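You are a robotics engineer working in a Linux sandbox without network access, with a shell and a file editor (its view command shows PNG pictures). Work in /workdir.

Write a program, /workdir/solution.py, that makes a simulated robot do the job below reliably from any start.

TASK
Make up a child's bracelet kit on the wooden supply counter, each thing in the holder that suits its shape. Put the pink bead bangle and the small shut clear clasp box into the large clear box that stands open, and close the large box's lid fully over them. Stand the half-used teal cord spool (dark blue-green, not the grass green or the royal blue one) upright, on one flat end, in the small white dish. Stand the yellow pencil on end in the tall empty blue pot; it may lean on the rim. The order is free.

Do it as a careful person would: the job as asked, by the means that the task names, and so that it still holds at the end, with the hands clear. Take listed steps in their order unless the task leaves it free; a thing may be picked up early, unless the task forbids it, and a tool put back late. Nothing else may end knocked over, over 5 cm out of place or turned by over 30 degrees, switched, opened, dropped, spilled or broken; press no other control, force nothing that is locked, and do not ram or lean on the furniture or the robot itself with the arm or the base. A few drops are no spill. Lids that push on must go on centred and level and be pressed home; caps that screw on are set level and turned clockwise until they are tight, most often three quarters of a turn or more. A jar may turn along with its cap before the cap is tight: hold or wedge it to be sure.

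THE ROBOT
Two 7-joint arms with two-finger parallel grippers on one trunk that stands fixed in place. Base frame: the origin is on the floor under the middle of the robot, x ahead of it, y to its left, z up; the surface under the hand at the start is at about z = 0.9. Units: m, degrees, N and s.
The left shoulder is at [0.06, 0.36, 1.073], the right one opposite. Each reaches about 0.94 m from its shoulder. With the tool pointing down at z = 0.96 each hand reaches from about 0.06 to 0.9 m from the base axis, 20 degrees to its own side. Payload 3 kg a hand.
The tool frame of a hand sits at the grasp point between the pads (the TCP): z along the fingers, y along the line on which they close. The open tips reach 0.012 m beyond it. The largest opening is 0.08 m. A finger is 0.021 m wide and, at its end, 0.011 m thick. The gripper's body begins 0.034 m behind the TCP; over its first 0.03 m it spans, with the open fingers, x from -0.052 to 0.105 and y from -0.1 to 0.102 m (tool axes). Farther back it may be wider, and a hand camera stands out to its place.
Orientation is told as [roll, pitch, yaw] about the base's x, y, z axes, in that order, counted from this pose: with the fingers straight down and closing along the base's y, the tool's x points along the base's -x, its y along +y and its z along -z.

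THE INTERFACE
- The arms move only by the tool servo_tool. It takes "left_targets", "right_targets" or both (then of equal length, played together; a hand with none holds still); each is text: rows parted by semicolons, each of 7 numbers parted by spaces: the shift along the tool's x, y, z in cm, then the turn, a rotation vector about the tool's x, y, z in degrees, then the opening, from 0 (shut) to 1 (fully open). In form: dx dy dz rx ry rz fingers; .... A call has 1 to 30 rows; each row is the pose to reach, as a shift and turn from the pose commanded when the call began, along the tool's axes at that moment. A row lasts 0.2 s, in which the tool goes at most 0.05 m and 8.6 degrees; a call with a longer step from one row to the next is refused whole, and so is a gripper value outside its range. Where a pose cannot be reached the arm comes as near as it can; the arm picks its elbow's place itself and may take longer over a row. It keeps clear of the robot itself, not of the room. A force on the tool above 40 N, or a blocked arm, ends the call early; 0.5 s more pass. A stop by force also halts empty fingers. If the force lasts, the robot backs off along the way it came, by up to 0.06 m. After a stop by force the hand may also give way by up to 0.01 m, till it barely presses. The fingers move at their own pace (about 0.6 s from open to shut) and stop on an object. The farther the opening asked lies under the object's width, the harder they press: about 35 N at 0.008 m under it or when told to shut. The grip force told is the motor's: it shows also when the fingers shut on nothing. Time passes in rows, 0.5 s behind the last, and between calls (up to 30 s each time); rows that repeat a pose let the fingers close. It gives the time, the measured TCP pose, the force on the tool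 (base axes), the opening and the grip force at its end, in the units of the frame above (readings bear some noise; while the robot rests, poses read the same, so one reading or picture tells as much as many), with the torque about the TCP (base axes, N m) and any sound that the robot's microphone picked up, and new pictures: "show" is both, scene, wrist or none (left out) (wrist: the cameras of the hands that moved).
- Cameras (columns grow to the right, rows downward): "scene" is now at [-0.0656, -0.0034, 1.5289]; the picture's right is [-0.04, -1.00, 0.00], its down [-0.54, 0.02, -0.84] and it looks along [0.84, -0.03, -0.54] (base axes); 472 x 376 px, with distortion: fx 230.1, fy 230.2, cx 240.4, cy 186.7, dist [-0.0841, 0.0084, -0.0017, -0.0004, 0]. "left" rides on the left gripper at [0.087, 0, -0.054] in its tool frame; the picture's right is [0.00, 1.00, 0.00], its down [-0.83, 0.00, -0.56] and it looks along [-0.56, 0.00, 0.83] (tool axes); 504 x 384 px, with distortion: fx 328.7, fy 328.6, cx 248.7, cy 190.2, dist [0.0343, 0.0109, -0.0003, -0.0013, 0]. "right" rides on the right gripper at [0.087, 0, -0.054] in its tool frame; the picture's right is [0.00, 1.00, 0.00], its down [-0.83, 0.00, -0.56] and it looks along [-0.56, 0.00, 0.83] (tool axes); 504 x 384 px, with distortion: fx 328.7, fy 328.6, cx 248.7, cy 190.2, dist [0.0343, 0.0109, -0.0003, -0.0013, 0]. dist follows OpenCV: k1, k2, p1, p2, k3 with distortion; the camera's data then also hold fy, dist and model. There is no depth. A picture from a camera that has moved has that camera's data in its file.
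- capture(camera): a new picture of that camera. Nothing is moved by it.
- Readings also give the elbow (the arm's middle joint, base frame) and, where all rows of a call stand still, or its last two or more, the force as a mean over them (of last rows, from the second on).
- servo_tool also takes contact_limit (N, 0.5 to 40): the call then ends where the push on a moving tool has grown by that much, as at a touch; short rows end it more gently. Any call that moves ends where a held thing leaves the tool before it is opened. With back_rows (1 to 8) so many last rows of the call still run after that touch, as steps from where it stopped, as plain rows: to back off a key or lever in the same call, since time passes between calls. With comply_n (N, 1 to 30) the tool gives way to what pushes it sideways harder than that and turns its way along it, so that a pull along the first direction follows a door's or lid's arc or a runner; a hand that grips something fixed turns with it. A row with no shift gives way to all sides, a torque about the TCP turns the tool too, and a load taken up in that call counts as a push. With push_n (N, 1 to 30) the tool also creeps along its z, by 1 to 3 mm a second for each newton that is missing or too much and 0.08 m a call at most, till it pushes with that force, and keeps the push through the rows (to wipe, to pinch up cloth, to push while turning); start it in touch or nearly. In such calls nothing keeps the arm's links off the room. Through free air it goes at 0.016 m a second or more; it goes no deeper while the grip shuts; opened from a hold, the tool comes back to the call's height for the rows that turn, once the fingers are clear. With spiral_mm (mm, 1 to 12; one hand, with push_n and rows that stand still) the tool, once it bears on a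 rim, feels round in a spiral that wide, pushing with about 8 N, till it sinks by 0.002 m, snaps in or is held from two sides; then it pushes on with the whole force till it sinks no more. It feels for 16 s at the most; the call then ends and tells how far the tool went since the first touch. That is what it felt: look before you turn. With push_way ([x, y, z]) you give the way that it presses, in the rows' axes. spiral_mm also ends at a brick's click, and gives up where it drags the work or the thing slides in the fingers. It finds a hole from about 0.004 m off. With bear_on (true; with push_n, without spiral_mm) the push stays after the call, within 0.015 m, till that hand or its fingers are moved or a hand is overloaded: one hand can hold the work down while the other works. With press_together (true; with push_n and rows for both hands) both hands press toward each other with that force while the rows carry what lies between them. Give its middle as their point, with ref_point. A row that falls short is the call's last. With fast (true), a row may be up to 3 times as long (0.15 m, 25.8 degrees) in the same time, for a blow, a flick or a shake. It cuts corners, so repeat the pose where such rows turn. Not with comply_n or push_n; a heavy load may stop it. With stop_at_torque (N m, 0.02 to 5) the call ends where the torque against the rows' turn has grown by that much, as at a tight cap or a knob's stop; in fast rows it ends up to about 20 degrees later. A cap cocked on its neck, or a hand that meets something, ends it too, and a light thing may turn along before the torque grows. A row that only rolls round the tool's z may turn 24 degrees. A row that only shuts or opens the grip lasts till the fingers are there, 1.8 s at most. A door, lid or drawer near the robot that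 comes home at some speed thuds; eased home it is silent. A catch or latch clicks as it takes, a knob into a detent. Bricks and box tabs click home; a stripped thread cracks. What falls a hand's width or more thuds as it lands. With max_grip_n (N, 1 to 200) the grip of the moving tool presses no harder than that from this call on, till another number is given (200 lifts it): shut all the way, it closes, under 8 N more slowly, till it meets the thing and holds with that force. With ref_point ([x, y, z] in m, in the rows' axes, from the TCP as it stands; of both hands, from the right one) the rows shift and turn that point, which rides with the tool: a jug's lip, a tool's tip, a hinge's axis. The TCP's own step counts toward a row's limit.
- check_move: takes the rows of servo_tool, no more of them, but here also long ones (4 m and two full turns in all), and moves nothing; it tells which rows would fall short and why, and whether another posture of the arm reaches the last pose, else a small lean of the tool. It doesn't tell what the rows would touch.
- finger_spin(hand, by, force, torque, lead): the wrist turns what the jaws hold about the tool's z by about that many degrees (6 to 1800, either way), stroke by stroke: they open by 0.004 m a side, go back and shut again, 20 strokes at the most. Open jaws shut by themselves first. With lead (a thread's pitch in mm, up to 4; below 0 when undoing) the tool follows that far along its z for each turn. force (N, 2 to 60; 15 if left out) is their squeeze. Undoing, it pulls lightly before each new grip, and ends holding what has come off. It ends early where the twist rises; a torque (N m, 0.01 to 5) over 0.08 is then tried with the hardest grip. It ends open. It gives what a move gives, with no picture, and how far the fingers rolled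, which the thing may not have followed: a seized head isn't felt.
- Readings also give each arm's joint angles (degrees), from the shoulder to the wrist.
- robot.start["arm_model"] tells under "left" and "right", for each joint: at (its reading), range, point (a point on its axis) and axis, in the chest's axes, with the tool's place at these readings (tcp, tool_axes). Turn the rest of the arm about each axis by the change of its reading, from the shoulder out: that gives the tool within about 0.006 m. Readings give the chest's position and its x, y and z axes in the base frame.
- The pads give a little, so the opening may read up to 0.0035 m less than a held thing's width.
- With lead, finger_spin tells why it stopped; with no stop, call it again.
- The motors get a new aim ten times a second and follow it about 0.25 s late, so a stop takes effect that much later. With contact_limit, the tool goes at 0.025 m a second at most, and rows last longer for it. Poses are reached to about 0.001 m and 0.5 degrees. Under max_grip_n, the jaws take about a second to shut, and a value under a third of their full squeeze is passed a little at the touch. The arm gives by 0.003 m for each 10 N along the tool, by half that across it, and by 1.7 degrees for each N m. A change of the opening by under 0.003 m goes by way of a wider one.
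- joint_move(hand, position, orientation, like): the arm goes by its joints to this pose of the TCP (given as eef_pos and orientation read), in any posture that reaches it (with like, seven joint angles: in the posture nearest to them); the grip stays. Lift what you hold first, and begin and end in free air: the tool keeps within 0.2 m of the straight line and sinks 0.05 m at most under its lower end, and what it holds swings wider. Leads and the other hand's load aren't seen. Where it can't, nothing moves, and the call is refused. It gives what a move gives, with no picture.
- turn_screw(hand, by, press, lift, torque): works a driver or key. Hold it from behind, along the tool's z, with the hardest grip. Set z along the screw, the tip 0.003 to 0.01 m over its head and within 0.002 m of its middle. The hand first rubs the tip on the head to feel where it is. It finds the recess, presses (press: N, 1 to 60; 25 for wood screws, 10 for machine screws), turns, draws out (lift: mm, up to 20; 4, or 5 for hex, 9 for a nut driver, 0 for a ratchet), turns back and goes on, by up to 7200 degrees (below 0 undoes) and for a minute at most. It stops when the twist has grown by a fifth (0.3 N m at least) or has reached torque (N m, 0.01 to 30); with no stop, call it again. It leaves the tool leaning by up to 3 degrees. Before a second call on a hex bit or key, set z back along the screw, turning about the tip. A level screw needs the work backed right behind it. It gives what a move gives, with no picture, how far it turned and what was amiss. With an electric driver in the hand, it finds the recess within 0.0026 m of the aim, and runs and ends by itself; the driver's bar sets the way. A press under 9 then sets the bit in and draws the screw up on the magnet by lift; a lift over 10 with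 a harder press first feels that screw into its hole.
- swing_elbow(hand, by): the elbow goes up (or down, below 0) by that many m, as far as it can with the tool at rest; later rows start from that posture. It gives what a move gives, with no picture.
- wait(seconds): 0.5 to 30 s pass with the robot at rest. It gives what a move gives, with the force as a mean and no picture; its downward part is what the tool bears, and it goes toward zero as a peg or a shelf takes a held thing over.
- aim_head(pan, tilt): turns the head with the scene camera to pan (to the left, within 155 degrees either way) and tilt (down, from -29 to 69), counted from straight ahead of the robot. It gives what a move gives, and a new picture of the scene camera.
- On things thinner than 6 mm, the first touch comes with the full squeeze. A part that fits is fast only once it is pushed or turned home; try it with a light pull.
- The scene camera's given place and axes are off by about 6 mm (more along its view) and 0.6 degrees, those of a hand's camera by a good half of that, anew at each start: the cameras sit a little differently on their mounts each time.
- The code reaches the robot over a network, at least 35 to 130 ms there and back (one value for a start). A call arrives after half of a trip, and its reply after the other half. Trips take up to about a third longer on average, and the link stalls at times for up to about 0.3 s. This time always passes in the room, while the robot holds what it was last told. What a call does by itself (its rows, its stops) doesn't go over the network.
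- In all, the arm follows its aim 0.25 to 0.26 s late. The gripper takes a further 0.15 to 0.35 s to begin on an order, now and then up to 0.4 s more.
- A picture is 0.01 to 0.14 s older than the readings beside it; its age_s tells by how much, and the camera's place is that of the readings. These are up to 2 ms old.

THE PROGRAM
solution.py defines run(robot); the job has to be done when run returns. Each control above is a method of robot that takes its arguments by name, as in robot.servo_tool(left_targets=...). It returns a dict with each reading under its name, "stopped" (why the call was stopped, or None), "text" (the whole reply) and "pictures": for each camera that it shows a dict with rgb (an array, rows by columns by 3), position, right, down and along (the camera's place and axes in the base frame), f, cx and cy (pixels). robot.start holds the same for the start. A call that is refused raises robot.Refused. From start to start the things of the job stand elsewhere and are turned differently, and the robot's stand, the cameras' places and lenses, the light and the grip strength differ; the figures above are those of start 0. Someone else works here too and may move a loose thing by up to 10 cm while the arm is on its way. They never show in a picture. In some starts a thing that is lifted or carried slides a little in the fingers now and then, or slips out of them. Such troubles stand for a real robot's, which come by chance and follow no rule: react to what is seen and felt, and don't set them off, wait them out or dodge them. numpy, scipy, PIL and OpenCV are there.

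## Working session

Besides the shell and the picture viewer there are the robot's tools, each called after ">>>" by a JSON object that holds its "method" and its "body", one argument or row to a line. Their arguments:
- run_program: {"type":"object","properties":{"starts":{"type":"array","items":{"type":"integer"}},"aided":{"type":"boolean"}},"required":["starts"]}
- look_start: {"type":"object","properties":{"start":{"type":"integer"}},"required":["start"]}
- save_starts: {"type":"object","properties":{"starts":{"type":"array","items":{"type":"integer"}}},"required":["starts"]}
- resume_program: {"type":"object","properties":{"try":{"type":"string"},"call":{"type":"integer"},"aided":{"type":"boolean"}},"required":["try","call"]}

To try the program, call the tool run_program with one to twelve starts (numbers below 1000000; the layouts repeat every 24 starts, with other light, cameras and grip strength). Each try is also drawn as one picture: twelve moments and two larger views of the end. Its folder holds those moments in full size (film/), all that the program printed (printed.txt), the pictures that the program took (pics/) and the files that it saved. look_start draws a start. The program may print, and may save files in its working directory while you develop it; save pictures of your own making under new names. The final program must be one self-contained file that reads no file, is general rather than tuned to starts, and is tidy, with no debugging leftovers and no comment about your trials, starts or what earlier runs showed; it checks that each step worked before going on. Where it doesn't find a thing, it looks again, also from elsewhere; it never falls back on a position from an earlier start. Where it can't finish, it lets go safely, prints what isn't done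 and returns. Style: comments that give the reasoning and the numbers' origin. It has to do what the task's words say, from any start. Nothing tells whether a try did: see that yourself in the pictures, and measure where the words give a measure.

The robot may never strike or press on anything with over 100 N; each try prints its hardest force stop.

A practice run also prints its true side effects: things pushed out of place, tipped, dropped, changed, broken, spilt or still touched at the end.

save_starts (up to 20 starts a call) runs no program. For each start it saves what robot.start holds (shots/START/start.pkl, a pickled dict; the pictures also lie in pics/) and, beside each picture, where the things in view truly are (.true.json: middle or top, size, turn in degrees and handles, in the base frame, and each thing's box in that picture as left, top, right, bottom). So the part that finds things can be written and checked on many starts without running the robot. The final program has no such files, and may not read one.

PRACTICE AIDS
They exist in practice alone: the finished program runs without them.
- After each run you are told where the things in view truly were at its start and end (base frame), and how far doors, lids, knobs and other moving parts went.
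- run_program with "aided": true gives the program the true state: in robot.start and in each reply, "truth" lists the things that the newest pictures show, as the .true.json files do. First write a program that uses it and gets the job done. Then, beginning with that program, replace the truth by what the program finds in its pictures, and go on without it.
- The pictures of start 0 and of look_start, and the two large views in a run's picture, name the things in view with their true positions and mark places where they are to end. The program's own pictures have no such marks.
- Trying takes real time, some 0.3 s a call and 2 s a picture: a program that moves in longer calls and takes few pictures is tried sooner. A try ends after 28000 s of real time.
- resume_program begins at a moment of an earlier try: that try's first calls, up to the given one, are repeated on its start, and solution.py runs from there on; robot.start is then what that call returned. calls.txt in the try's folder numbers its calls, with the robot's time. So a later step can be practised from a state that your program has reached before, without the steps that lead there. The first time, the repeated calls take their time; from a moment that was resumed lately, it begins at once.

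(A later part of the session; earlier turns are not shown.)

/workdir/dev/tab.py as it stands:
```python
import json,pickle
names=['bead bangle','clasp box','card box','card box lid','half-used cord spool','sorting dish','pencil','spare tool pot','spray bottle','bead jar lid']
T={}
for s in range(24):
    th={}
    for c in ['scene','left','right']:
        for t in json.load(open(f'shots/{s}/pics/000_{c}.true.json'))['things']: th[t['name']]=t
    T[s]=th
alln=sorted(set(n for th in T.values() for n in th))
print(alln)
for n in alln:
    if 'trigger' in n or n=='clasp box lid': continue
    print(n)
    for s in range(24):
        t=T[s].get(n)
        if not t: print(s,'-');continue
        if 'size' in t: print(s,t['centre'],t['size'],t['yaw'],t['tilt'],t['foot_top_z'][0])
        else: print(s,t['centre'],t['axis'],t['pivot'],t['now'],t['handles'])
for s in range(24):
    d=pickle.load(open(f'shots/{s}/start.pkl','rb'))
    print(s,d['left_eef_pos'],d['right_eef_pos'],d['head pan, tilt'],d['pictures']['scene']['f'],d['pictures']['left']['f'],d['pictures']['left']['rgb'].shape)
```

```bash
cd /workdir; sed -i "s/if 'trigger' in n or n=='clasp box lid': continue/if n not in ['pencil','sorting dish','spare tool pot','spray bottle']: continue/" dev/tab.py; python3 dev/tab.py; grep -h -o '{"name": "microfibre[^}]*}' shots/*/pics/*scene.true.json
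```

```text
['bead bangle', 'bead jar', 'bead jar lid', 'card box', 'card box lid', 'clasp box', 'clasp box lid', 'half-used cord spool', 'lobster clasp', 'microfibre cloth', 'pencil', 'sorting dish', 'spare tool pot', 'spray bottle', 'spray bottle trigger']
pencil
0 [0.507, 0.142, 0.904] [0.172, 0.008, 0.008] 77.0 0 0.9
1 [0.496, 0.208, 0.904] [0.172, 0.008, 0.008] 73.0 0 0.9
2 [0.467, 0.198, 0.904] [0.172, 0.008, 0.008] 75.0 0 0.9
3 [0.521, 0.131, 0.904] [0.172, 0.008, 0.008] -133.0 0 0.9
4 [0.509, 0.04, 0.904] [0.172, 0.008, 0.008] -102.0 0 0.9
5 [0.585, 0.21, 0.904] [0.172, 0.008, 0.008] 13.0 0 0.9
6 [0.572, 0.141, 0.904] [0.172, 0.008, 0.008] 134.0 0 0.9
7 [0.511, 0.142, 0.904] [0.172, 0.008, 0.008] 34.0 0 0.9
8 [0.528, 0.191, 0.904] [0.172, 0.008, 0.008] 133.0 0 0.9
9 [0.569, 0.13, 0.904] [0.172, 0.008, 0.008] 89.0 0 0.9
10 [0.53, 0.157, 0.904] [0.172, 0.008, 0.008] 83.0 0 0.9
11 [0.541, 0.228, 0.904] [0.172, 0.008, 0.008] 83.0 0 0.9
12 [0.527, 0.156, 0.904] [0.172, 0.008, 0.008] -75.0 0 0.9
13 [0.523, 0.298, 0.904] [0.172, 0.008, 0.008] -101.0 0 0.9
14 [0.524, 0.171, 0.904] [0.172, 0.008, 0.008] -78.0 0 0.9
15 [0.533, 0.013, 0.904] [0.172, 0.008, 0.008] 102.0 0 0.9
16 [0.55, 0.096, 0.904] [0.172, 0.008, 0.008] 111.0 0 0.9
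17 [0.472, 0.235, 0.904] [0.172, 0.008, 0.008] 108.0 0 0.9
18 [0.513, 0.361, 0.904] [0.172, 0.008, 0.008] 83.0 0 0.9
19 [0.495, 0.104, 0.904] [0.172, 0.008, 0.008] -97.0 0 0.9
20 [0.456, 0.18, 0.904] [0.172, 0.008, 0.008] -90.0 0 0.9
21 [0.533, 0.049, 0.904] [0.172, 0.008, 0.008] -55.0 0 0.9
22 [0.518, 0.066, 0.904] [0.172, 0.008, 0.008] -105.0 0 0.9
23 [0.54, 0.014, 0.904] [0.172, 0.008, 0.008] -139.0 0 0.9
sorting dish
0 [0.768, -0.035, 0.916] [0.084, 0.082, 0.033] -143.0 0 0.9
1 [0.727, -0.117, 0.916] [0.084, 0.082, 0.033] -3.0 0 0.9
2 [0.791, -0.07, 0.916] [0.084, 0.082, 0.033] 114.0 0 0.9
3 [0.783, 0.087, 0.916] [0.084, 0.082, 0.033] -131.0 0 0.9
4 [0.686, 0.205, 0.916] [0.084, 0.082, 0.033] -173.0 0 0.9
5 [0.65, 0.109, 0.916] [0.084, 0.082, 0.033] 86.0 0 0.9
6 [0.862, 0.078, 0.916] [0.084, 0.082, 0.033] -96.0 0 0.9
7 [0.799, 0.093, 0.916] [0.084, 0.082, 0.033] -124.0 0 0.9
8 [0.867, -0.069, 0.916] [0.084, 0.082, 0.033] -136.0 0 0.9
9 [0.927, -0.184, 0.916] [0.084, 0.082, 0.033] 178.0 0 0.9
10 [0.797, 0.029, 0.916] [0.084, 0.082, 0.033] 91.0 0 0.9
11 [0.856, 0.054, 0.916] [0.084, 0.082, 0.033] 179.0 0 0.9
12 [0.73, 0.042, 0.916] [0.084, 0.082, 0.033] 18.0 0 0.9
13 [0.528, 0.136, 0.916] [0.084, 0.082, 0.033] -151.0 0 0.9
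14 [0.807, 0.028, 0.916] [0.084, 0.082, 0.033] -1.0 0 0.9
15 [0.896, -0.007, 0.916] [0.084, 0.082, 0.033] -101.0 0 0.9
16 [0.798, -0.078, 0.916] [0.084, 0.082, 0.033] -60.0 0 0.9
17 [0.845, -0.018, 0.916] [0.084, 0.082, 0.033] 74.0 0 0.9
18 [0.725, 0.053, 0.916] [0.084, 0.082, 0.033] 144.0 0 0.9
19 [0.721, -0.088, 0.916] [0.084, 0.082, 0.033] 54.0 0 0.9
20 [0.725, -0.039, 0.916] [0.084, 0.082, 0.033] 115.0 0 0.9
21 [0.733, 0.166, 0.916] [0.084, 0.082, 0.033] 18.0 0 0.9
22 [0.84, 0.009, 0.916] [0.084, 0.082, 0.033] 80.0 0 0.9
23 [0.804, -0.101, 0.916] [0.084, 0.082, 0.033] 67.0 0 0.9
spare tool pot
0 [0.61, 0.291, 0.955] [0.12, 0.117, 0.109] -81.0 0 0.9
1 [0.689, 0.266, 0.955] [0.12, 0.117, 0.109] -5.0 0 0.9
2 [0.668, 0.25, 0.955] [0.12, 0.117, 0.109] 115.0 0 0.9
3 [0.547, 0.325, 0.955] [0.12, 0.117, 0.109] -96.0 0 0.9
4 [0.5, 0.333, 0.955] [0.12, 0.117, 0.109] 19.0 0 0.9
5 [0.673, 0.332, 0.955] [0.12, 0.117, 0.109] 129.0 0 0.9
6 [0.745, 0.299, 0.955] [0.12, 0.117, 0.109] -168.0 0 0.9
7 [0.595, 0.311, 0.955] [0.12, 0.117, 0.109] -103.0 0 0.9
8 [0.696, 0.159, 0.955] [0.12, 0.117, 0.109] 135.0 0 0.9
9 [0.685, 0.203, 0.955] [0.12, 0.117, 0.109] -72.0 0 0.9
10 [0.651, 0.291, 0.955] [0.12, 0.117, 0.109] -173.0 0 0.9
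11 [0.688, 0.236, 0.955] [0.12, 0.117, 0.109] -9.0 0 0.9
12 [0.656, 0.182, 0.955] [0.12, 0.117, 0.109] 79.0 0 0.9
13 [0.698, 0.252, 0.955] [0.12, 0.117, 0.109] -68.0 0 0.9
14 [0.733, 0.335, 0.955] [0.12, 0.117, 0.109] 18.0 0 0.9
15 [0.723, 0.239, 0.955] [0.12, 0.117, 0.109] -176.0 0 0.9
16 [0.619, 0.292, 0.955] [0.12, 0.117, 0.109] -153.0 0 0.9
17 [0.641, 0.379, 0.955] [0.12, 0.117, 0.109] -26.0 0 0.9
18 [0.643, 0.288, 0.955] [0.12, 0.117, 0.109] 15.0 0 0.9
19 [0.605, 0.25, 0.955] [0.12, 0.117, 0.109] 88.0 0 0.9
20 [0.531, 0.368, 0.955] [0.12, 0.117, 0.109] -154.0 0 0.9
21 [0.624, 0.319, 0.955] [0.12, 0.117, 0.109] -16.0 0 0.9
22 [0.562, 0.281, 0.955] [0.12, 0.117, 0.109] -96.0 0 0.9
23 [0.676, 0.205, 0.955] [0.12, 0.117, 0.109] -120.0 0 0.9
spray bottle
0 [0.82, -0.34, 1.035] [0.111, 0.058, 0.27] -80.0 0 0.9
1 [0.87, -0.34, 1.035] [0.111, 0.058, 0.27] -80.0 0 0.9
2 -
3 -
4 -
5 [0.87, -0.29, 1.035] [0.111, 0.058, 0.27] -80.0 0 0.9
6 -
7 [0.82, -0.34, 1.035] [0.111, 0.058, 0.27] -80.0 0 0.9
8 -
9 [0.92, -0.34, 1.035] [0.111, 0.058, 0.27] -80.0 0 0.9
10 -
11 [0.92, -0.34, 1.035] [0.111, 0.058, 0.27] -80.0 0 0.9
12 [0.82, -0.34, 1.035] [0.111, 0.058, 0.27] -80.0 0 0.9
13 [0.87, -0.34, 1.035] [0.111, 0.058, 0.27] -80.0 0 0.9
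14 -
15 -
16 [0.92, -0.34, 1.035] [0.111, 0.058, 0.27] -80.0 0 0.9
17 [0.82, -0.29, 1.035] [0.111, 0.058, 0.27] -80.0 0 0.9
18 [0.87, -0.29, 1.035] [0.111, 0.058, 0.27] -80.0 0 0.9
19 [0.87, -0.39, 1.035] [0.111, 0.058, 0.27] -80.0 0 0.9
20 [0.82, -0.29, 1.035] [0.111, 0.058, 0.27] -80.0 0 0.9
21 [0.87, -0.34, 1.035] [0.111, 0.058, 0.27] -80.0 0 0.9
22 -
23 -
0 [0.4692, 0.1239, 1.26] [0.5826, -0.3223, 1.329] [-2.0, 33.0] 230.1 328.7 (384, 504, 3)
1 [0.518, 0.1989, 1.2664] [0.5899, -0.3295, 1.32] [-3.6, 36.7] 247.5 328.7 (384, 504, 3)
2 [0.5071, 0.2556, 1.2355] [0.454, -0.1718, 1.2948] [-1.3, 31.9] 263.4 328.7 (384, 504, 3)
3 [0.5034, 0.1721, 1.2647] [0.4774, -0.23, 1.2935] [1.5, 32.0] 237.3 328.7 (384, 504, 3)
4 [0.4871, 0.2028, 1.315] [0.465, -0.1387, 1.3261] [2.4, 46.7] 272.1 328.7 (384, 504, 3)
5 [0.5858, 0.2773, 1.273] [0.5647, -0.2002, 1.231] [4.3, 47.5] 245.7 328.7 (384, 504, 3)
6 [0.5057, 0.2005, 1.2727] [0.5515, -0.2216, 1.2438] [3.1, 43.5] 252.4 328.7 (384, 504, 3)
7 [0.469, 0.1245, 1.2529] [0.5828, -0.3628, 1.2968] [-3.7, 38.9] 279.9 328.7 (384, 504, 3)
8 [0.5107, 0.0781, 1.2485] [0.4476, -0.2758, 1.3223] [-13.1, 46.5] 251.6 328.7 (384, 504, 3)
9 [0.5151, 0.0896, 1.3169] [0.5719, -0.3652, 1.2598] [-9.6, 38.2] 261.6 328.7 (384, 504, 3)
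10 [0.4765, 0.0909, 1.319] [0.4838, -0.3073, 1.2898] [-5.8, 38.1] 231.0 328.7 (384, 504, 3)
11 [0.5407, 0.2159, 1.2228] [0.5578, -0.3018, 1.2523] [2.8, 27.4] 226.3 328.7 (384, 504, 3)
12 [0.4643, 0.1413, 1.2952] [0.5839, -0.2605, 1.309] [-7.3, 44.7] 260.9 328.7 (384, 504, 3)
13 [0.5545, 0.1715, 1.2219] [0.5798, -0.2278, 1.283] [4.3, 39.5] 221.0 328.7 (384, 504, 3)
14 [0.4645, 0.1393, 1.3115] [0.497, -0.299, 1.3134] [-5.8, 48.2] 224.1 328.7 (384, 504, 3)
15 [0.4835, 0.0425, 1.3221] [0.4289, -0.3638, 1.2604] [-10.5, 41.8] 218.0 328.7 (384, 504, 3)
16 [0.5295, 0.1802, 1.2545] [0.5375, -0.3587, 1.2245] [1.9, 44.0] 219.7 328.7 (384, 504, 3)
17 [0.5595, 0.2696, 1.2802] [0.5211, -0.2326, 1.2823] [0.7, 41.7] 238.9 328.7 (384, 504, 3)
18 [0.5525, 0.2163, 1.3165] [0.5852, -0.3088, 1.2559] [6.2, 33.3] 280.6 328.7 (384, 504, 3)
19 [0.5399, 0.0376, 1.2701] [0.5127, -0.4004, 1.2504] [0.3, 30.4] 225.1 328.7 (384, 504, 3)
20 [0.5482, 0.231, 1.2947] [0.562, -0.2309, 1.2614] [1.7, 32.6] 237.9 328.7 (384, 504, 3)
21 [0.4921, 0.17, 1.3107] [0.5609, -0.2924, 1.2877] [-1.5, 44.3] 263.2 328.7 (384, 504, 3)
22 [0.5586, 0.0367, 1.267] [0.4675, -0.3301, 1.299] [-1.2, 42.6] 255.5 328.7 (384, 504, 3)
23 [0.568, 0.079, 1.2596] [0.4782, -0.3487, 1.3002] [-5.7, 33.9] 219.5 328.7 (384, 504, 3)
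{"name": "microfibre cloth", "centre": [0.657, -0.582, 0.903], "corners": [[0.76, -0.481, 0.904], [0.554, -0.475, 0.903], [0.548, -0.679, 0.903], [0.754, -0.686, 0.903]], "top_z": 0.904, "box": [350, 158, 412, 192]}
{"name": "microfibre cloth", "centre": [0.607, -0.532, 0.903], "corners": [[0.71, -0.431, 0.904], [0.504, -0.425, 0.903], [0.498, -0.629, 0.903], [0.704, -0.636, 0.903]], "top_z": 0.904, "box": [384, 219, 473, 275]}
{"name": "microfibre cloth", "centre": [0.607, -0.632, 0.903], "corners": [[0.71, -0.531, 0.904], [0.504, -0.525, 0.903], [0.498, -0.729, 0.903], [0.704, -0.736, 0.903]], "top_z": 0.904, "box": [358, 219, 432, 261]}
{"name": "microfibre cloth", "centre": [0.657, -0.582, 0.903], "corners": [[0.76, -0.481, 0.904], [0.554, -0.475, 0.903], [0.548, -0.679, 0.903], [0.754, -0.686, 0.903]], "top_z": 0.904, "box": [320, 166, 392, 204]}
```

View /workdir/dev/m0.png

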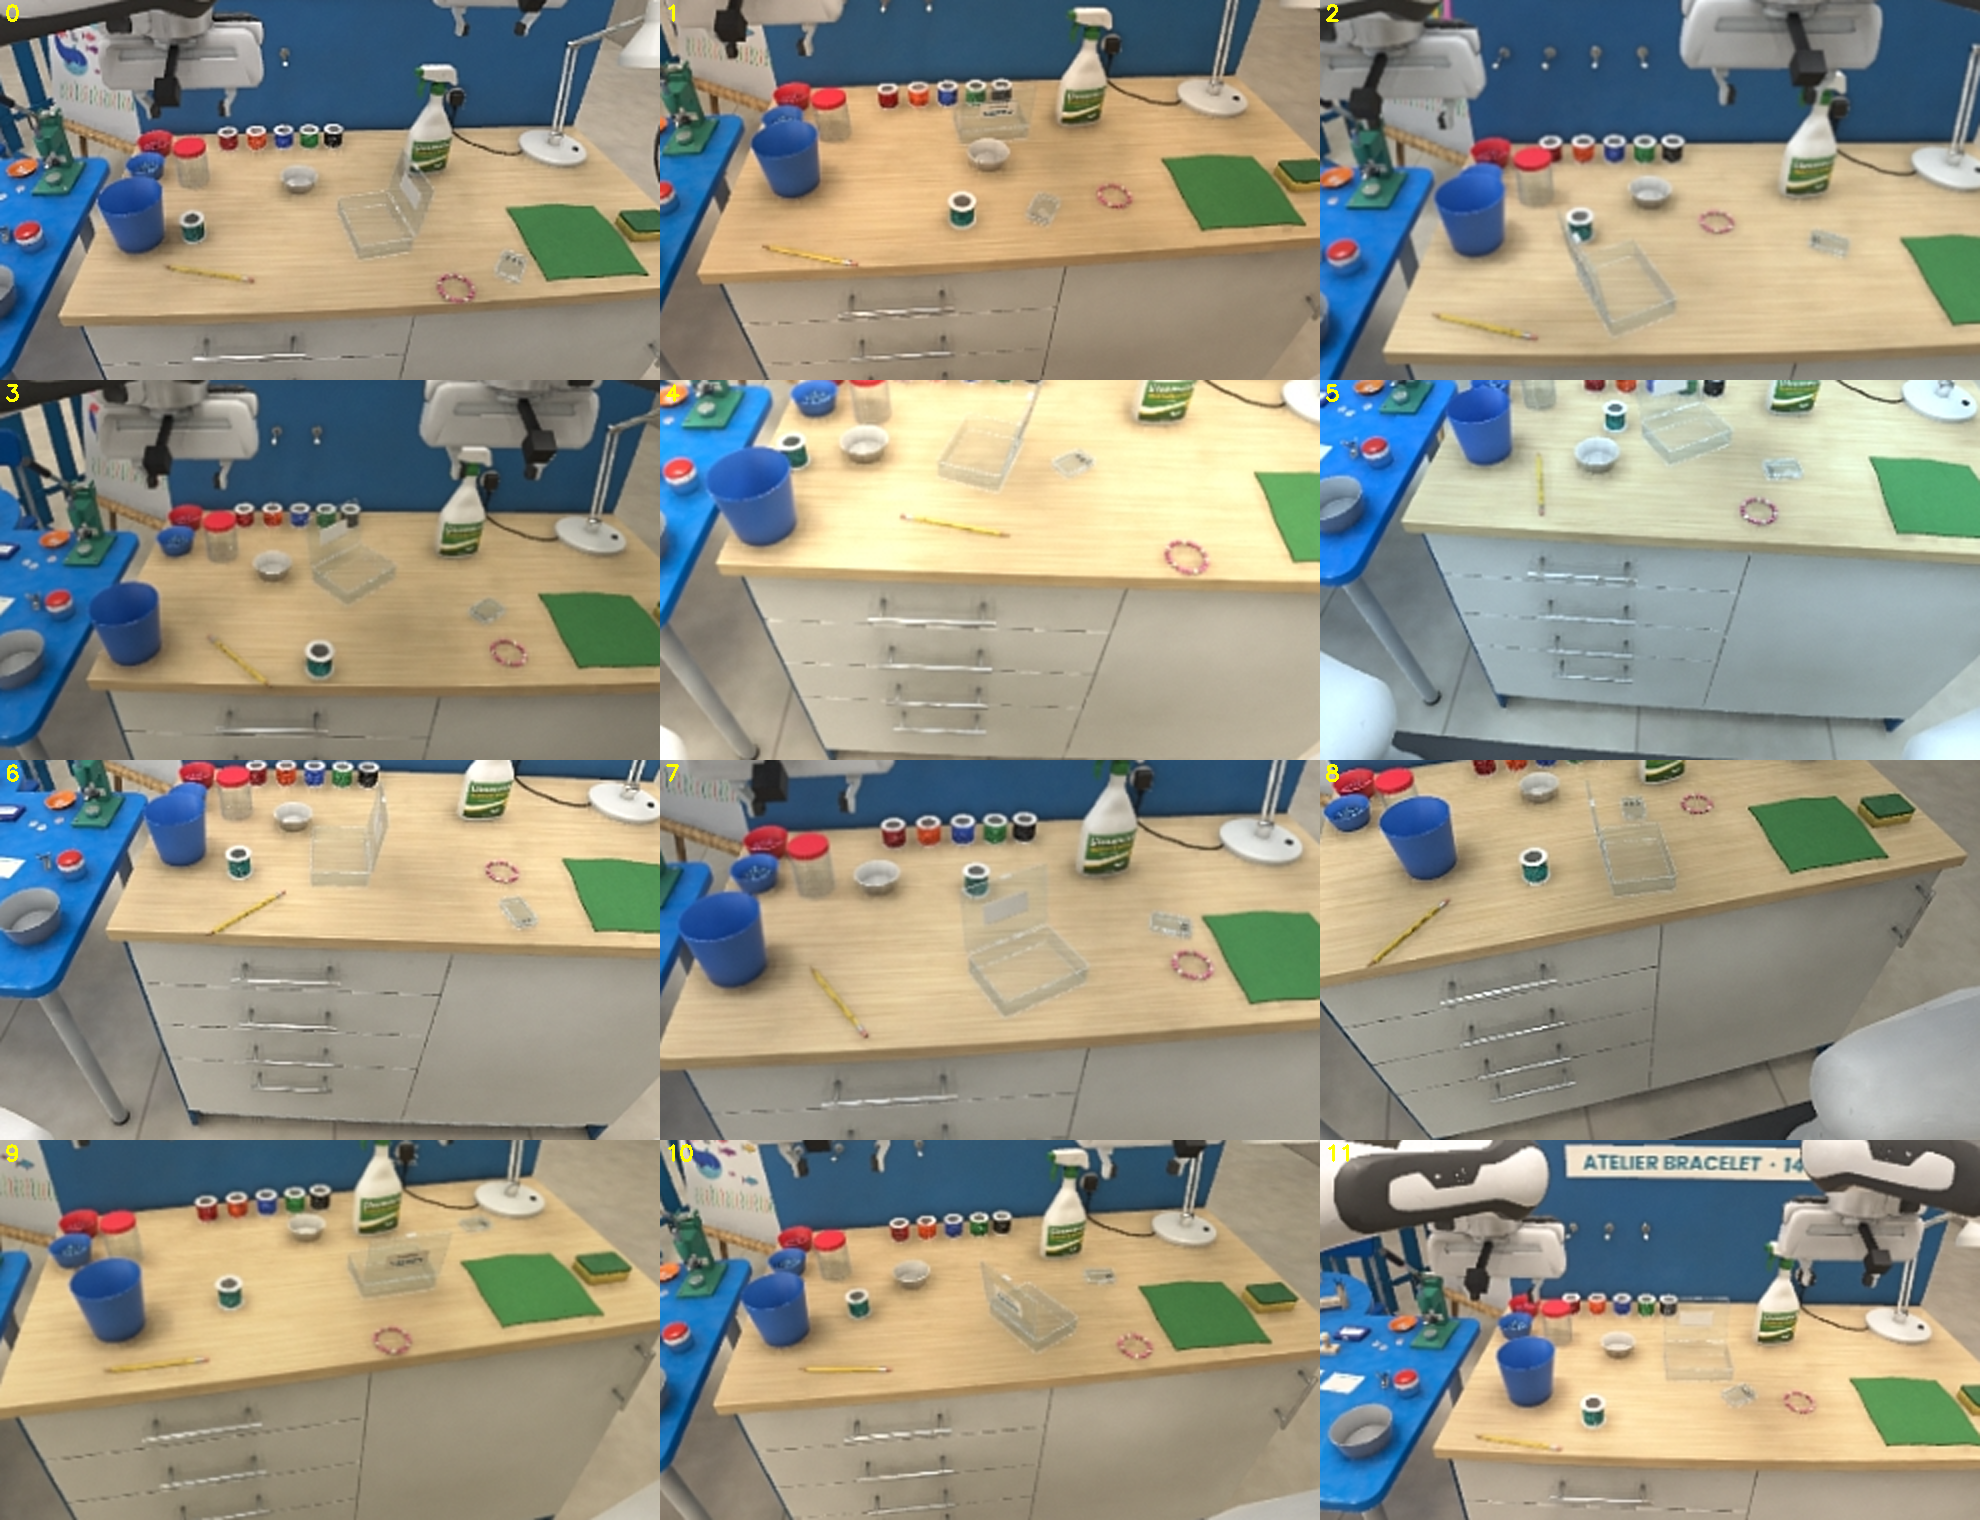

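View /workdir/dev/m1.png

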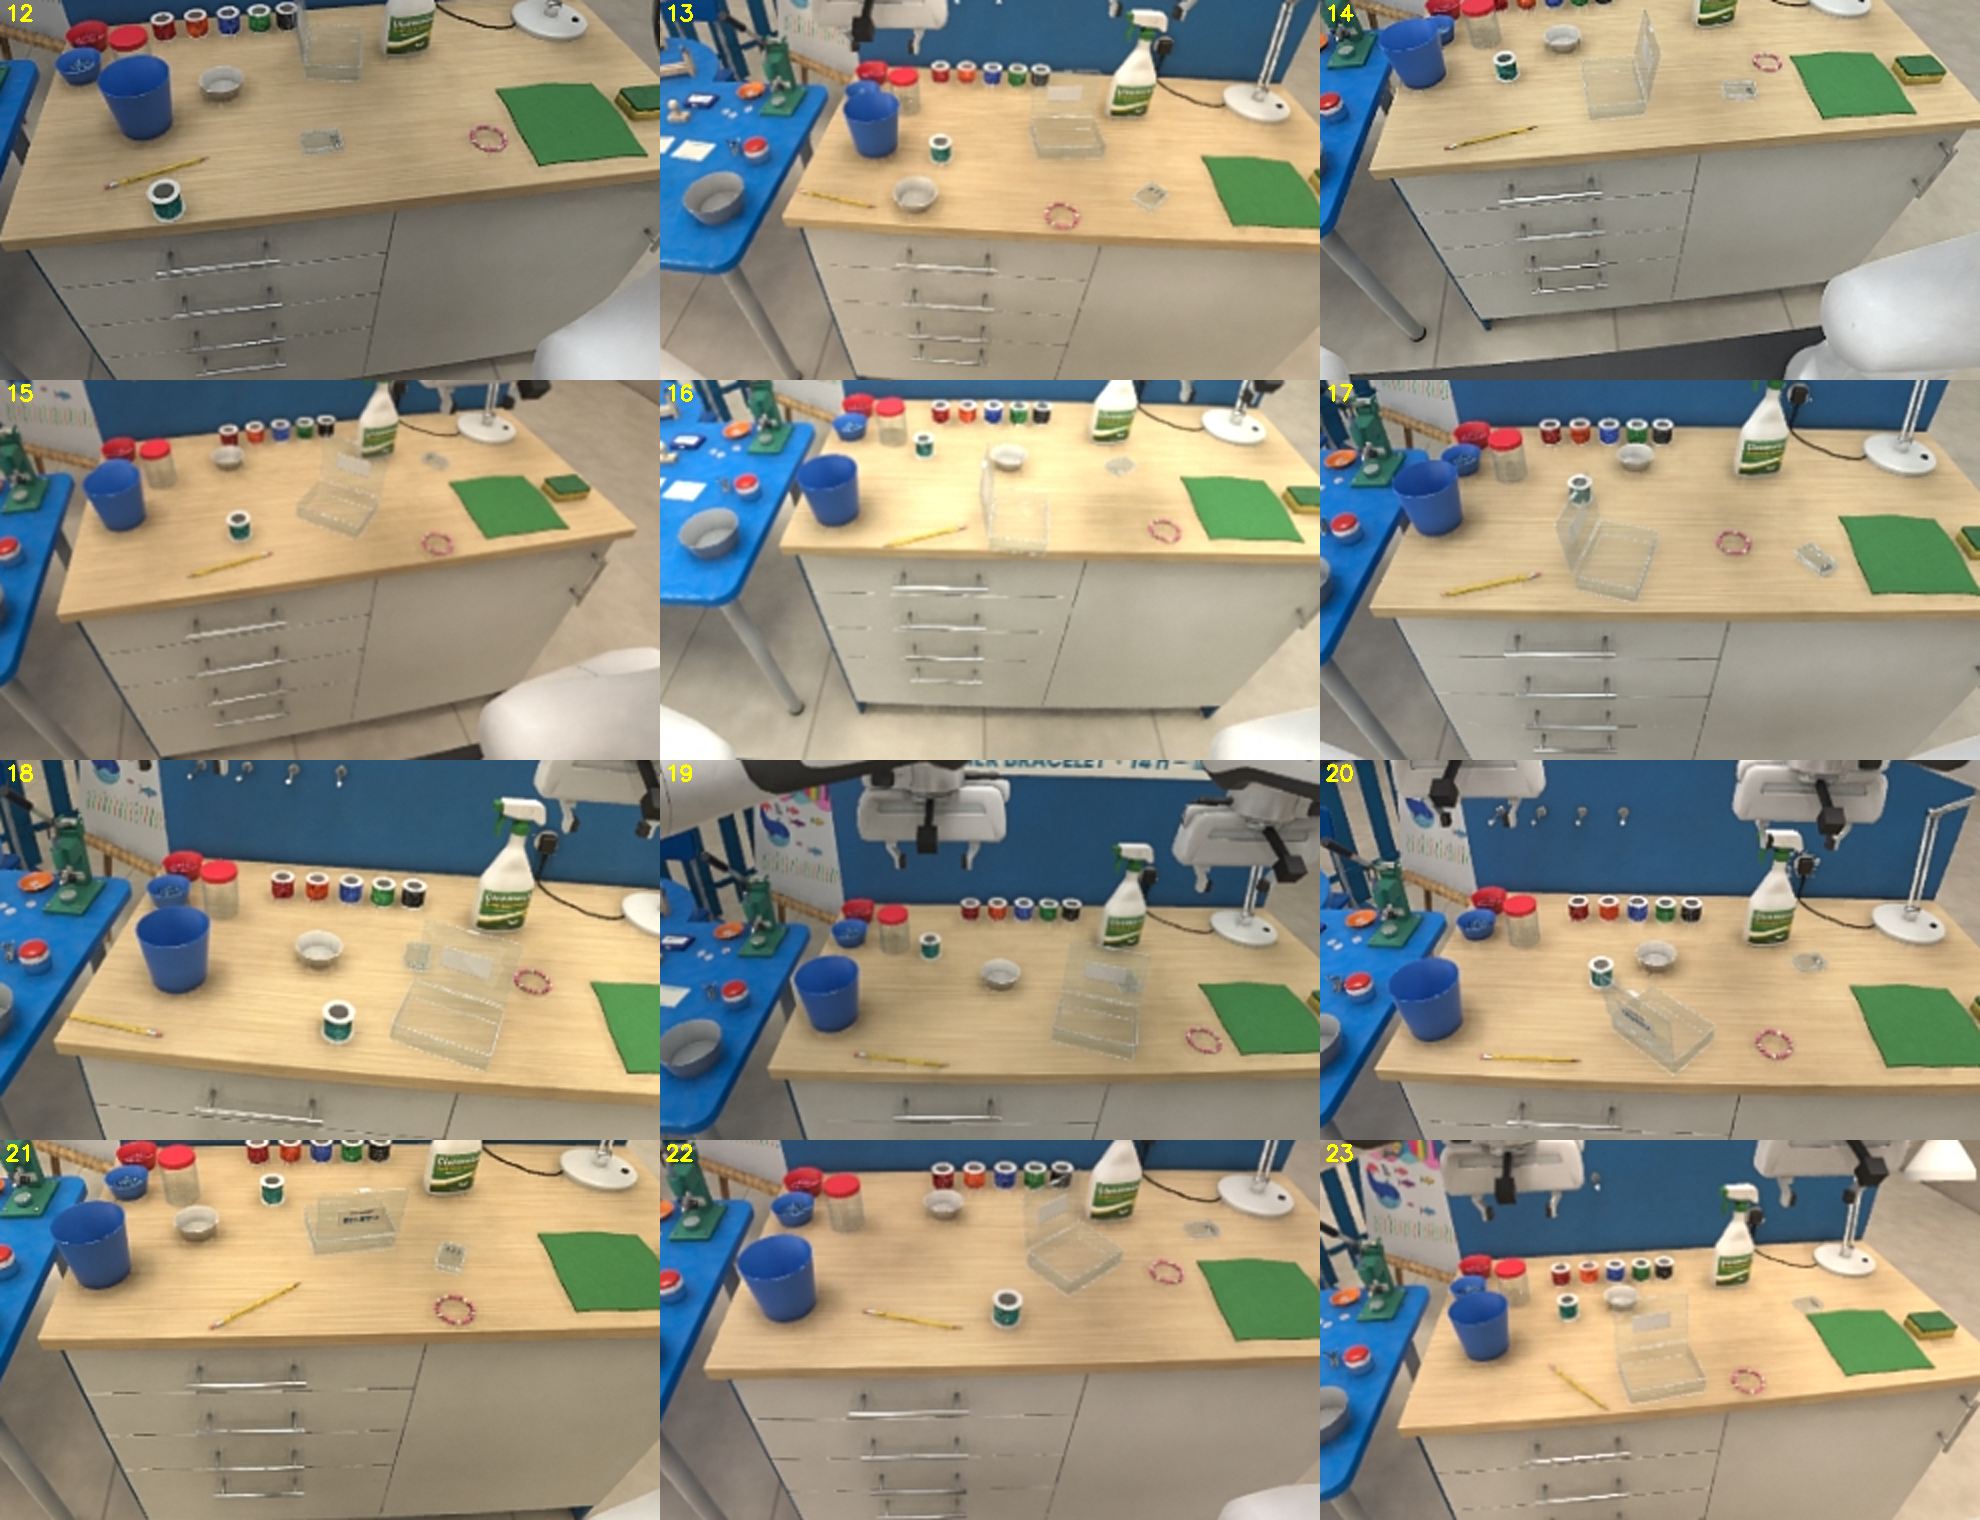

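```bash
cd /workdir; cat > dev/base.py <<'E'
import numpy as np, pickle
from scipy.spatial.transform import Rotation as Rot
R0=np.diag([-1.,1,-1])
def ori(rpy): return Rot.from_euler('xyz',rpy,degrees=True).as_matrix()@R0
def rpy(R): return Rot.from_matrix(R@R0).as_euler('xyz',degrees=True)
def Rz(a): return Rot.from_euler('z',a,degrees=True).as_matrix()
def Ry(a): return Rot.from_euler('y',a,degrees=True).as_matrix()
def tool(yaw,lean=0): return Rz(yaw)@Ry(-lean)@R0   # lean>0: fingers point forward (away from camera side)
class B:
    def __init__(s,robot):
        s.r=robot; s.last=robot.start; s.grip={h:min(1,s.last[h+'_grip_width']/0.08) for h in('left','right')}; s.truth={}
        s.take(robot.start)
    def take(s,o):
        if 'left_eef_pos' in o: s.last=o
        tr=o.get('truth')
        if tr:
            for t in (tr['things'] if isinstance(tr,dict) else tr): s.truth[t['name']]=t
        return o
    def pose(s,h): return np.array(s.last[h+'_eef_pos']),ori(s.last[h+'_orientation'])
    def path(s,h,poses,grip=None,step=0.04,turn=7,show=None,hold=0,**kw):
        if grip is not None: s.grip[h]=grip
        p,R=s.pose(h); pts=[]
        for q,Q in poses:
            q=np.array(q,float); Q=R if Q is None else Q
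            rv=Rot.from_matrix(R.T@Q).as_rotvec()
            n=max(1,int(np.ceil(max(np.linalg.norm(q-p)/step,np.degrees(np.linalg.norm(rv))/turn))))
            for i in range(1,n+1): pts.append((p+(q-p)*i/n,R@Rot.from_rotvec(rv*i/n).as_matrix()))
            p,R=q,Q
        pts+= [pts[-1]]*hold
        while pts:
            ch,pts=pts[:20],pts[20:]
            p,R=s.pose(h)
            rows=';'.join(' '.join('%.3f'%v for v in [*(100*R.T@(q-p)),*Rot.from_matrix(R.T@Q).as_rotvec(degrees=True),s.grip[h]]) for q,Q in ch)
            k=dict(kw); k[h+'_targets']=rows
            if show and not pts: k['show']=show
            o=s.take(s.r.servo_tool(**k))
            if o['stopped']: print('STOP',o['stopped']); break
        return o
    def go(s,h,p,R=None,**kw): return s.path(h,[(p,R)],**kw)
E
cat > solution.py <<'E'
import sys; sys.path.insert(0,'/workdir/dev')
from base import *
def run(robot):
    import os; print(os.getcwd(), [a for a in dir(robot) if not a.startswith('_')])
    b=B(robot)
    print(type(robot.start['truth']))
    T=b.truth
    o=b.go('right',[0.42,-0.25,1.25],tool(0,0),show='wrist'); print(o['text'], o.keys())
    o=b.go('left',[0.42,0.2,1.25],tool(0,0),show='both')
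    for n,h,dz in [('card box','right',0.2),('clasp box','right',0.08),('bead bangle','right',0.08),('half-used cord spool','left',0.12),('pencil','left',0.12),('sorting dish','left',0.12)]:
        c=np.array(T[n]['centre'])
        p,R=b.pose(h); b.go(h,[p[0],p[1],1.15])
        o=b.path(h,[([c[0]-0.04,c[1],1.15],tool(0,0)),(c+[-0.04,0,dz+0.02],tool(0,0))],show='wrist')
        print(n,b.pose(h)[0],o[h+'_joint angles'])
    o=robot.check_move(left_targets='-30 0 0 0 0 0 1'); print(o)
    o=robot.check_move(left_targets='0 0 0 0 0 170 1'); print(o)
    o=robot.check_move(left_targets='0 0 0 0 0 -170 1'); print(o)
    o=robot.capture(camera='scene'); print({k:v for k,v in o.items() if k not in('pictures','truth')})
E
```

```text
(no output)
```

>>> {"method": "run_program", "body": {
  "starts": [0],
  "aided": true
}}

```text
start 0: the program ran to its end; ended at 23 s after 18 calls; force stops 0; side effects: none; picture: runs/004_start0/film.png
truly, at the start (base frame, m): bead bangle middle [0.449, -0.299, 0.904], turned 1.0 degrees; card box middle [0.612, -0.178, 0.918], turned -171.0 degrees; clasp box middle [0.49, -0.419, 0.904], turned -37.0 degrees; card box lid middle [0.623, -0.246, 0.991], turned to 100.1 degrees (shut 0.0, open 170.0); half-used cord spool middle [0.613, 0.183, 0.923], turned 7.0 degrees; sorting dish middle [0.768, -0.035, 0.916], turned -143.0 degrees; pencil middle [0.507, 0.142, 0.904], turned 77.0 degrees; spare tool pot middle [0.61, 0.291, 0.955], turned -81.0 degrees; spray bottle trigger middle [0.814, -0.304, 1.125], turned to -0.0 degrees (shut 0.0, open 20.0); spray bottle middle [0.82, -0.34, 1.035], turned -80.0 degrees; bead jar lid middle [0.8, 0.21, 0.994], turned -90.0 degrees; clasp box lid middle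 [0.489, -0.419, 0.912], turned to -0.0 degrees (shut 0.0, open 170.0)
truly, at the end (base frame, m): bead bangle middle [0.449, -0.299, 0.904], turned 1.0 degrees; card box middle [0.612, -0.178, 0.918], turned -171.0 degrees; clasp box middle [0.49, -0.419, 0.904], turned -37.0 degrees; card box lid middle [0.623, -0.246, 0.991], turned to 100.1 degrees (shut 0.0, open 170.0); half-used cord spool middle [0.613, 0.183, 0.923], turned 7.0 degrees; sorting dish middle [0.768, -0.035, 0.916], turned -143.0 degrees; pencil middle [0.507, 0.142, 0.904], turned 77.0 degrees; spare tool pot middle [0.61, 0.291, 0.955], turned -81.0 degrees; clasp box lid middle [0.489, -0.419, 0.912], turned to -0.0 degrees (shut 0.0, open 170.0); lobster clasp middle [0.516, -0.424, 0.903], turned -50.0 degrees; lobster clasp middle [0.508, -0.433, 0.903], turned 135.0 degrees; lobster clasp middle [0.502, -0.443, 0.903], turned -28.0 degrees; bead jar lid middle [0.8, 0.21, 0.994], turned -90.0 degrees; spray bottle trigger middle [0.814, -0.304, 1.125], turned to -0.0 degrees (shut 0.0, open 20.0); bead jar middle [0.8, 0.21, 0.949], turned -90.0 degrees; royal blue cord spool middle [0.954, -0.003, 0.923], turned 137.0 degrees
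truly, parts that move: card box lid turns from 0 (shut) to 170 (open) degrees: 100.1 at the start, 100.1 to 100.1 on the way, 100.1 at the end; spray bottle trigger turns from 0 (shut) to 20 (open) degrees: -0 at the start, -0 to -0 on the way, -0 at the end; clasp box lid turns from 0 (shut) to 170 (open) degrees: -0 at the start, -0 to -0 on the way, -0 at the end; top supply unit drawer slides from 0 (shut) to 475 (open) mm: 0 at the start, 0 to 0 on the way, 0 at the end
 0.904], 'size': [0.066, 0.066, 0.008], 'yaw': 1.0, 'tilt': 0, 'foot_top_z': [0.9, 0.908]}, {'name': 'card box', 'centre': [0.612, -0.178, 0.918], 'size': [0.15, 0.111, 0.036], 'yaw': -171.0, 'tilt': 0, 'foot_top_z': [0.9, 0.936]}, {'name': 'clasp box', 'centre': [0.49, -0.419, 0.904], 'size': [0.068, 0.045, 0.009], 'yaw': -37.0, 'tilt': 0, 'foot_top_z': [0.9, 0.909]}, {'name': 'card box lid', 'centre': [0.623, -0.246, 0.991], 'handles': [[0.625, -0.253, 1.046]], 'moves': 'turns', 'axis': [0.99, 0.16, 0.0], 'pivot': [0.621, -0.233, 0.936], 'now': 100.1, 'shut_open': [0.0, 170.0]}, {'name': 'half-used cord spool', 'centre': [0.613, 0.183, 0.923], 'size': [0.049, 0.049, 0.046], 'yaw': 7.0, 'tilt': 0, 'foot_top_z': [0.9, 0.946]}, {'name': 'sorting dish', 'centre': [0.768, -0.035, 0.916], 'size': [0.084, 0.082, 0.033], 'yaw': -143.0, 'tilt': 0, 'foot_top_z': [0.9, 0.933]}, {'name': 'pencil', 'centre': [0.507, 0.142, 0.904], 'size': [0.172, 0.008, 0.008], 'yaw': 77.0, 'tilt': 0, 'foot_top_z': [0.9, 0.908]}, {'name': 'spare tool pot', 'centre': [0.61, 0.291, 0.955], 'size': [0.12, 0.117, 0.109], 'yaw': -81.0, 'tilt': 0, 'foot_top_z': [0.9, 1.009]}, {'name': 'clasp box lid', 'centre': [0.489, -0.419, 0.912], 'handles': [[0.476, -0.437, 0.91]], 'moves': 'turns', 'axis': [-0.8, 0.6, 0.0], 'pivot': [0.503, -0.401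, 0.909], 'now': -0.0, 'shut_open': [0.0, 170.0]}, {'name': 'lobster clasp', 'centre': [0.516, -0.424, 0.903], 'size': [0.014, 0.007, 0.003], 'yaw': -50.0, 'tilt': 0, 'foot_top_z': [0.902, 0.905]}, {'name': 'lobster clasp', 'centre': [0.508, -0.433, 0.903], 'size': [0.014, 0.007, 0.003], 'yaw': 135.0, 'tilt': 0, 'foot_top_z': [0.902, 0.905]}, {'name': 'lobster clasp', 'centre': [0.502, -0.443, 0.903], 'size': [0.014, 0.007, 0.003], 'yaw': -28.0, 'tilt': 0, 'foot_top_z': [0.902, 0.905]}, {'name': 'bead jar lid', 'centre': [0.8, 0.21, 0.994], 'size': [0.074, 0.072, 0.014], 'yaw': -90.0, 'tilt': 0, 'foot_top_z': [0.987, 1.001]}, {'name': 'bead jar', 'centre': [0.8, 0.21, 0.949], 'size': [0.074, 0.074, 0.098], 'yaw': -90.0, 'tilt': 0, 'foot_top_z': [0.9, 0.998]}, {'name': 'royal blue cord spool', 'centre': [0.954, -0.003, 0.923], 'size': [0.049, 0.049, 0.046], 'yaw': 137.0, 'tilt': 0, 'foot_top_z': [0.9, 0.946]}, {'name': 'microfibre cloth', 'centre': [0.557, -0.582, 0.903], 'corners': [[0.66, -0.481, 0.904], [0.454, -0.475, 0.903], [0.448, -0.679, 0.903], [0.654, -0.686, 0.903]], 'top_z': 0.904}], 'pictures': {}}
{'stopped': None, 'text': 'taken', 'taken': ''}
```

```bash
cd /workdir; ls runs/004_start0 runs/004_start0/pics; cut -c1-700 runs/004_start0/printed.txt; cat runs/004_start0/calls.txt | cut -c1-200 | head -30
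cat > dev/grid.py <<'E'
import sys,cv2,numpy as np
def grid(ims,cols,scale=1):
    h=max(i.shape[0] for i in ims); w=max(i.shape[1] for i in ims)
    ims=[cv2.copyMakeBorder(i,0,h-i.shape[0],0,w-i.shape[1],0) for i in ims]
    while len(ims)%cols: ims.append(np.zeros_like(ims[0]))
    g=np.vstack([np.hstack(ims[i:i+cols]) for i in range(0,len(ims),cols)])
    return cv2.resize(g,None,fx=scale,fy=scale,interpolation=cv2.INTER_CUBIC if scale>1 else cv2.INTER_AREA)
if __name__=='__main__':
    out,cols,scale=sys.argv[1],int(sys.argv[2]),float(sys.argv[3])
    ims=[]
    for f in sys.argv[4:]:
        i=cv2.imread(f); cv2.putText(i,f.split('/')[-1][:-4],(3,12),0,0.4,(0,0,255),1); ims.append(i)
    cv2.imwrite(out,grid(ims,cols,scale))
E
python3 dev/grid.py dev/g.png 3 1.2 $(ls runs/004_start0/pics/*.png | tail -n +4 | head -9)
```

```text
runs/004_start0:
calls.txt
film
film.png
pics
printed.txt
solution.py

runs/004_start0/pics:
000_left.json
000_left.png
000_right.json
000_right.png
000_scene.json
000_scene.png
001_right.json
001_right.png
002_left.json
002_left.png
002_scene.json
002_scene.png
004_right.json
004_right.png
006_right.json
006_right.png
009_right.json
009_right.png
011_left.json
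011_left.png
014_left.json
014_left.png
016_left.json
016_left.png
021_scene.json
021_scene.png
/workdir/runs/004_start0 ['Refused', 'start']
<class 'list'>
t: 1.7
left_eef_pos: [0.4689, 0.1239, 1.26]
left_orientation: [0.0, 0.0, 0.0]
left_ft_force: [-0.2, -0.4, -0.2]
left_moment: [0.01, -0.04, -0.01]
left_grip_width: 0.0801
left_grasp_force: 0.1
left_joint angles: [19.9, -15.3, 8.5, 107.3, 2.2, 87.8, 28.0]
left_elbow: [0.0512, 0.3504, 1.3991]
right_eef_pos: [0.4199, -0.251, 1.2512]
right_orientation: [0.0, -0.1, 0.0]
right_ft_force: [-0.2, 0.5, 0.1]
right_moment: [-0.02, -0.01, 0.02]
right_grip_width: 0.0801
right_grasp_force: 0.0
right_joint angles: [8.5, -32.3, 6.0, 123.4, 3.1, 88.7, 13.6]
right_elbow: [-0.0385, -0.367, 1.3843]
right joints allow a turn about the tool's z of: [170.0, -300.0]
chest position: [-0.0003, -0.0001, 1.0729]
chest axes: [[1.0, -0.0001, 0.0002], [0.0001, 1.0, 0.0], [-0.0002, 0.0, 1.0]]
head pan, tilt: [-2.0, 33.0] dict_keys(['stopped', 'text', 't', 'left_eef_pos', 'left_orientation', 'left_ft_force', 'left_moment', 'left_grip_width', 'left_grasp_force', 'left_joint angles', 'left_elbow', 'right_eef_pos', 'right_orientation', 'right_ft_force', 'right_moment', 'right_grip_width', 'right_grasp_force', 'right_joint angles', 'right_elbow', "right joints allow a turn about the tool's z of", 'chest position', 'chest axes', 'head pan, tilt', 'truth', 'pictures'])
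card box [ 0.5713 -0.1779  1.1374] [8.7, -3.2, 10.7, 112.3, 0.6, 70.9, 19.2]
clasp box [ 0.4516 -0.422   1.0034] [-2.0, -21.2, -7.0, 151.6, -3.3, 49.6, -6.4]
bead bangle [ 0.4102 -0.2992  1.0079] [3.9, -29.7, 6.1, 157.9, 3.8, 51.8, 6.8]
half-used cord spool [0.5746 0.1809 1.0622] [15.4, 0.1, 3.7, 119.8, 0.0, 60.2, 19.1]
pencil [0.4648 0.1414 1.0417] [18.7, -13.1, 9.3, 137.6, 2.6, 55.4, 26.3]
sorting dish [ 0.7057 -0.0195  1.1477] [28.1, 55.9, 10.0, 20.4, -8.6, 103.9, 31.7]
{'stopped': None, 'text': 'left hand would fall short: row 1 (row 1: the arm is stretched; short by 0.298 m and 0.0 degrees; no clear posture reaches the last pose from here)', 'left hand would fall short': 'row 1 (row 1: the arm is stretched; short by 0.298 m and 0.0 degrees; no clear posture reaches the last pose from here)', 'truth': [{'name': 'bead bangle', 'centre': [0.449, -0.299, 0.904], 'size': [0.066, 0.066, 0.008], 'yaw': 1.0, 'tilt': 0, 'foot_top_z': [0.9, 0.908]}, {'name': 'card box', 'centre': [0.612, -0.178, 0.918], 'size': [0.15, 0.111, 0.036], 'yaw': -171.0, 'tilt': 0, 'foot_top_z': [0.9, 0.936]}, {'name': 'clasp box', 'centre': [0.49, -0.419, 0.904], 'size': [0.068, 0.045, 0
{'stopped': None, 'text': 'every row is in reach', 'every row is in reach': '', 'truth': [{'name': 'bead bangle', 'centre': [0.449, -0.299, 0.904], 'size': [0.066, 0.066, 0.008], 'yaw': 1.0, 'tilt': 0, 'foot_top_z': [0.9, 0.908]}, {'name': 'card box', 'centre': [0.612, -0.178, 0.918], 'size': [0.15, 0.111, 0.036], 'yaw': -171.0, 'tilt': 0, 'foot_top_z': [0.9, 0.936]}, {'name': 'clasp box', 'centre': [0.49, -0.419, 0.904], 'size': [0.068, 0.045, 0.009], 'yaw': -37.0, 'tilt': 0, 'foot_top_z': [0.9, 0.909]}, {'name': 'card box lid', 'centre': [0.623, -0.246, 0.991], 'handles': [[0.625, -0.253, 1.046]], 'moves': 'turns',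 'axis': [0.99, 0.16, 0.0], 'pivot': [0.621, -0.233, 0.936], 'now': 100.1, '
{'stopped': None, 'text': 'left hand would fall short: row 1 (row 1: joint 7 at its end (1 is at the shoulder); short by 0.002 m and 67.0 degrees; another posture of the arm reaches the last pose)', 'left hand would fall short': 'row 1 (row 1: joint 7 at its end (1 is at the shoulder); short by 0.002 m and 67.0 degrees; another posture of the arm reaches the last pose)', 'truth': [{'name': 'bead bangle', 'centre': [0.449, -0.299, 0.904], 'size': [0.066, 0.066, 0.008], 'yaw': 1.0, 'tilt': 0, 'foot_top_z': [0.9, 0.908]}, {'name': 'card box', 'centre': [0.612, -0.178, 0.918], 'size': [0.15, 0.111, 0.036], 'yaw': -171.0, 'tilt': 0, 'foot_top_z': [0.9, 0.936]}, {'name': 'clasp box', 'centre': [0.
{'stopped': None, 'text': 'taken', 'taken': ''}
1 1.7 s servo_tool
2 2.9 s servo_tool
3 4.1 s servo_tool
4 5.9 s servo_tool
5 6.7 s servo_tool
6 9.4 s servo_tool
7 10.8 s servo_tool
8 13.0 s servo_tool
9 14.2 s servo_tool
10 16.2 s servo_tool
11 17.4 s servo_tool
12 19.1 s servo_tool
13 20.3 s servo_tool
14 23.1 s servo_tool
15 23.1 s check_move
16 23.2 s check_move
17 23.3 s check_move
18 23.4 s capture
```

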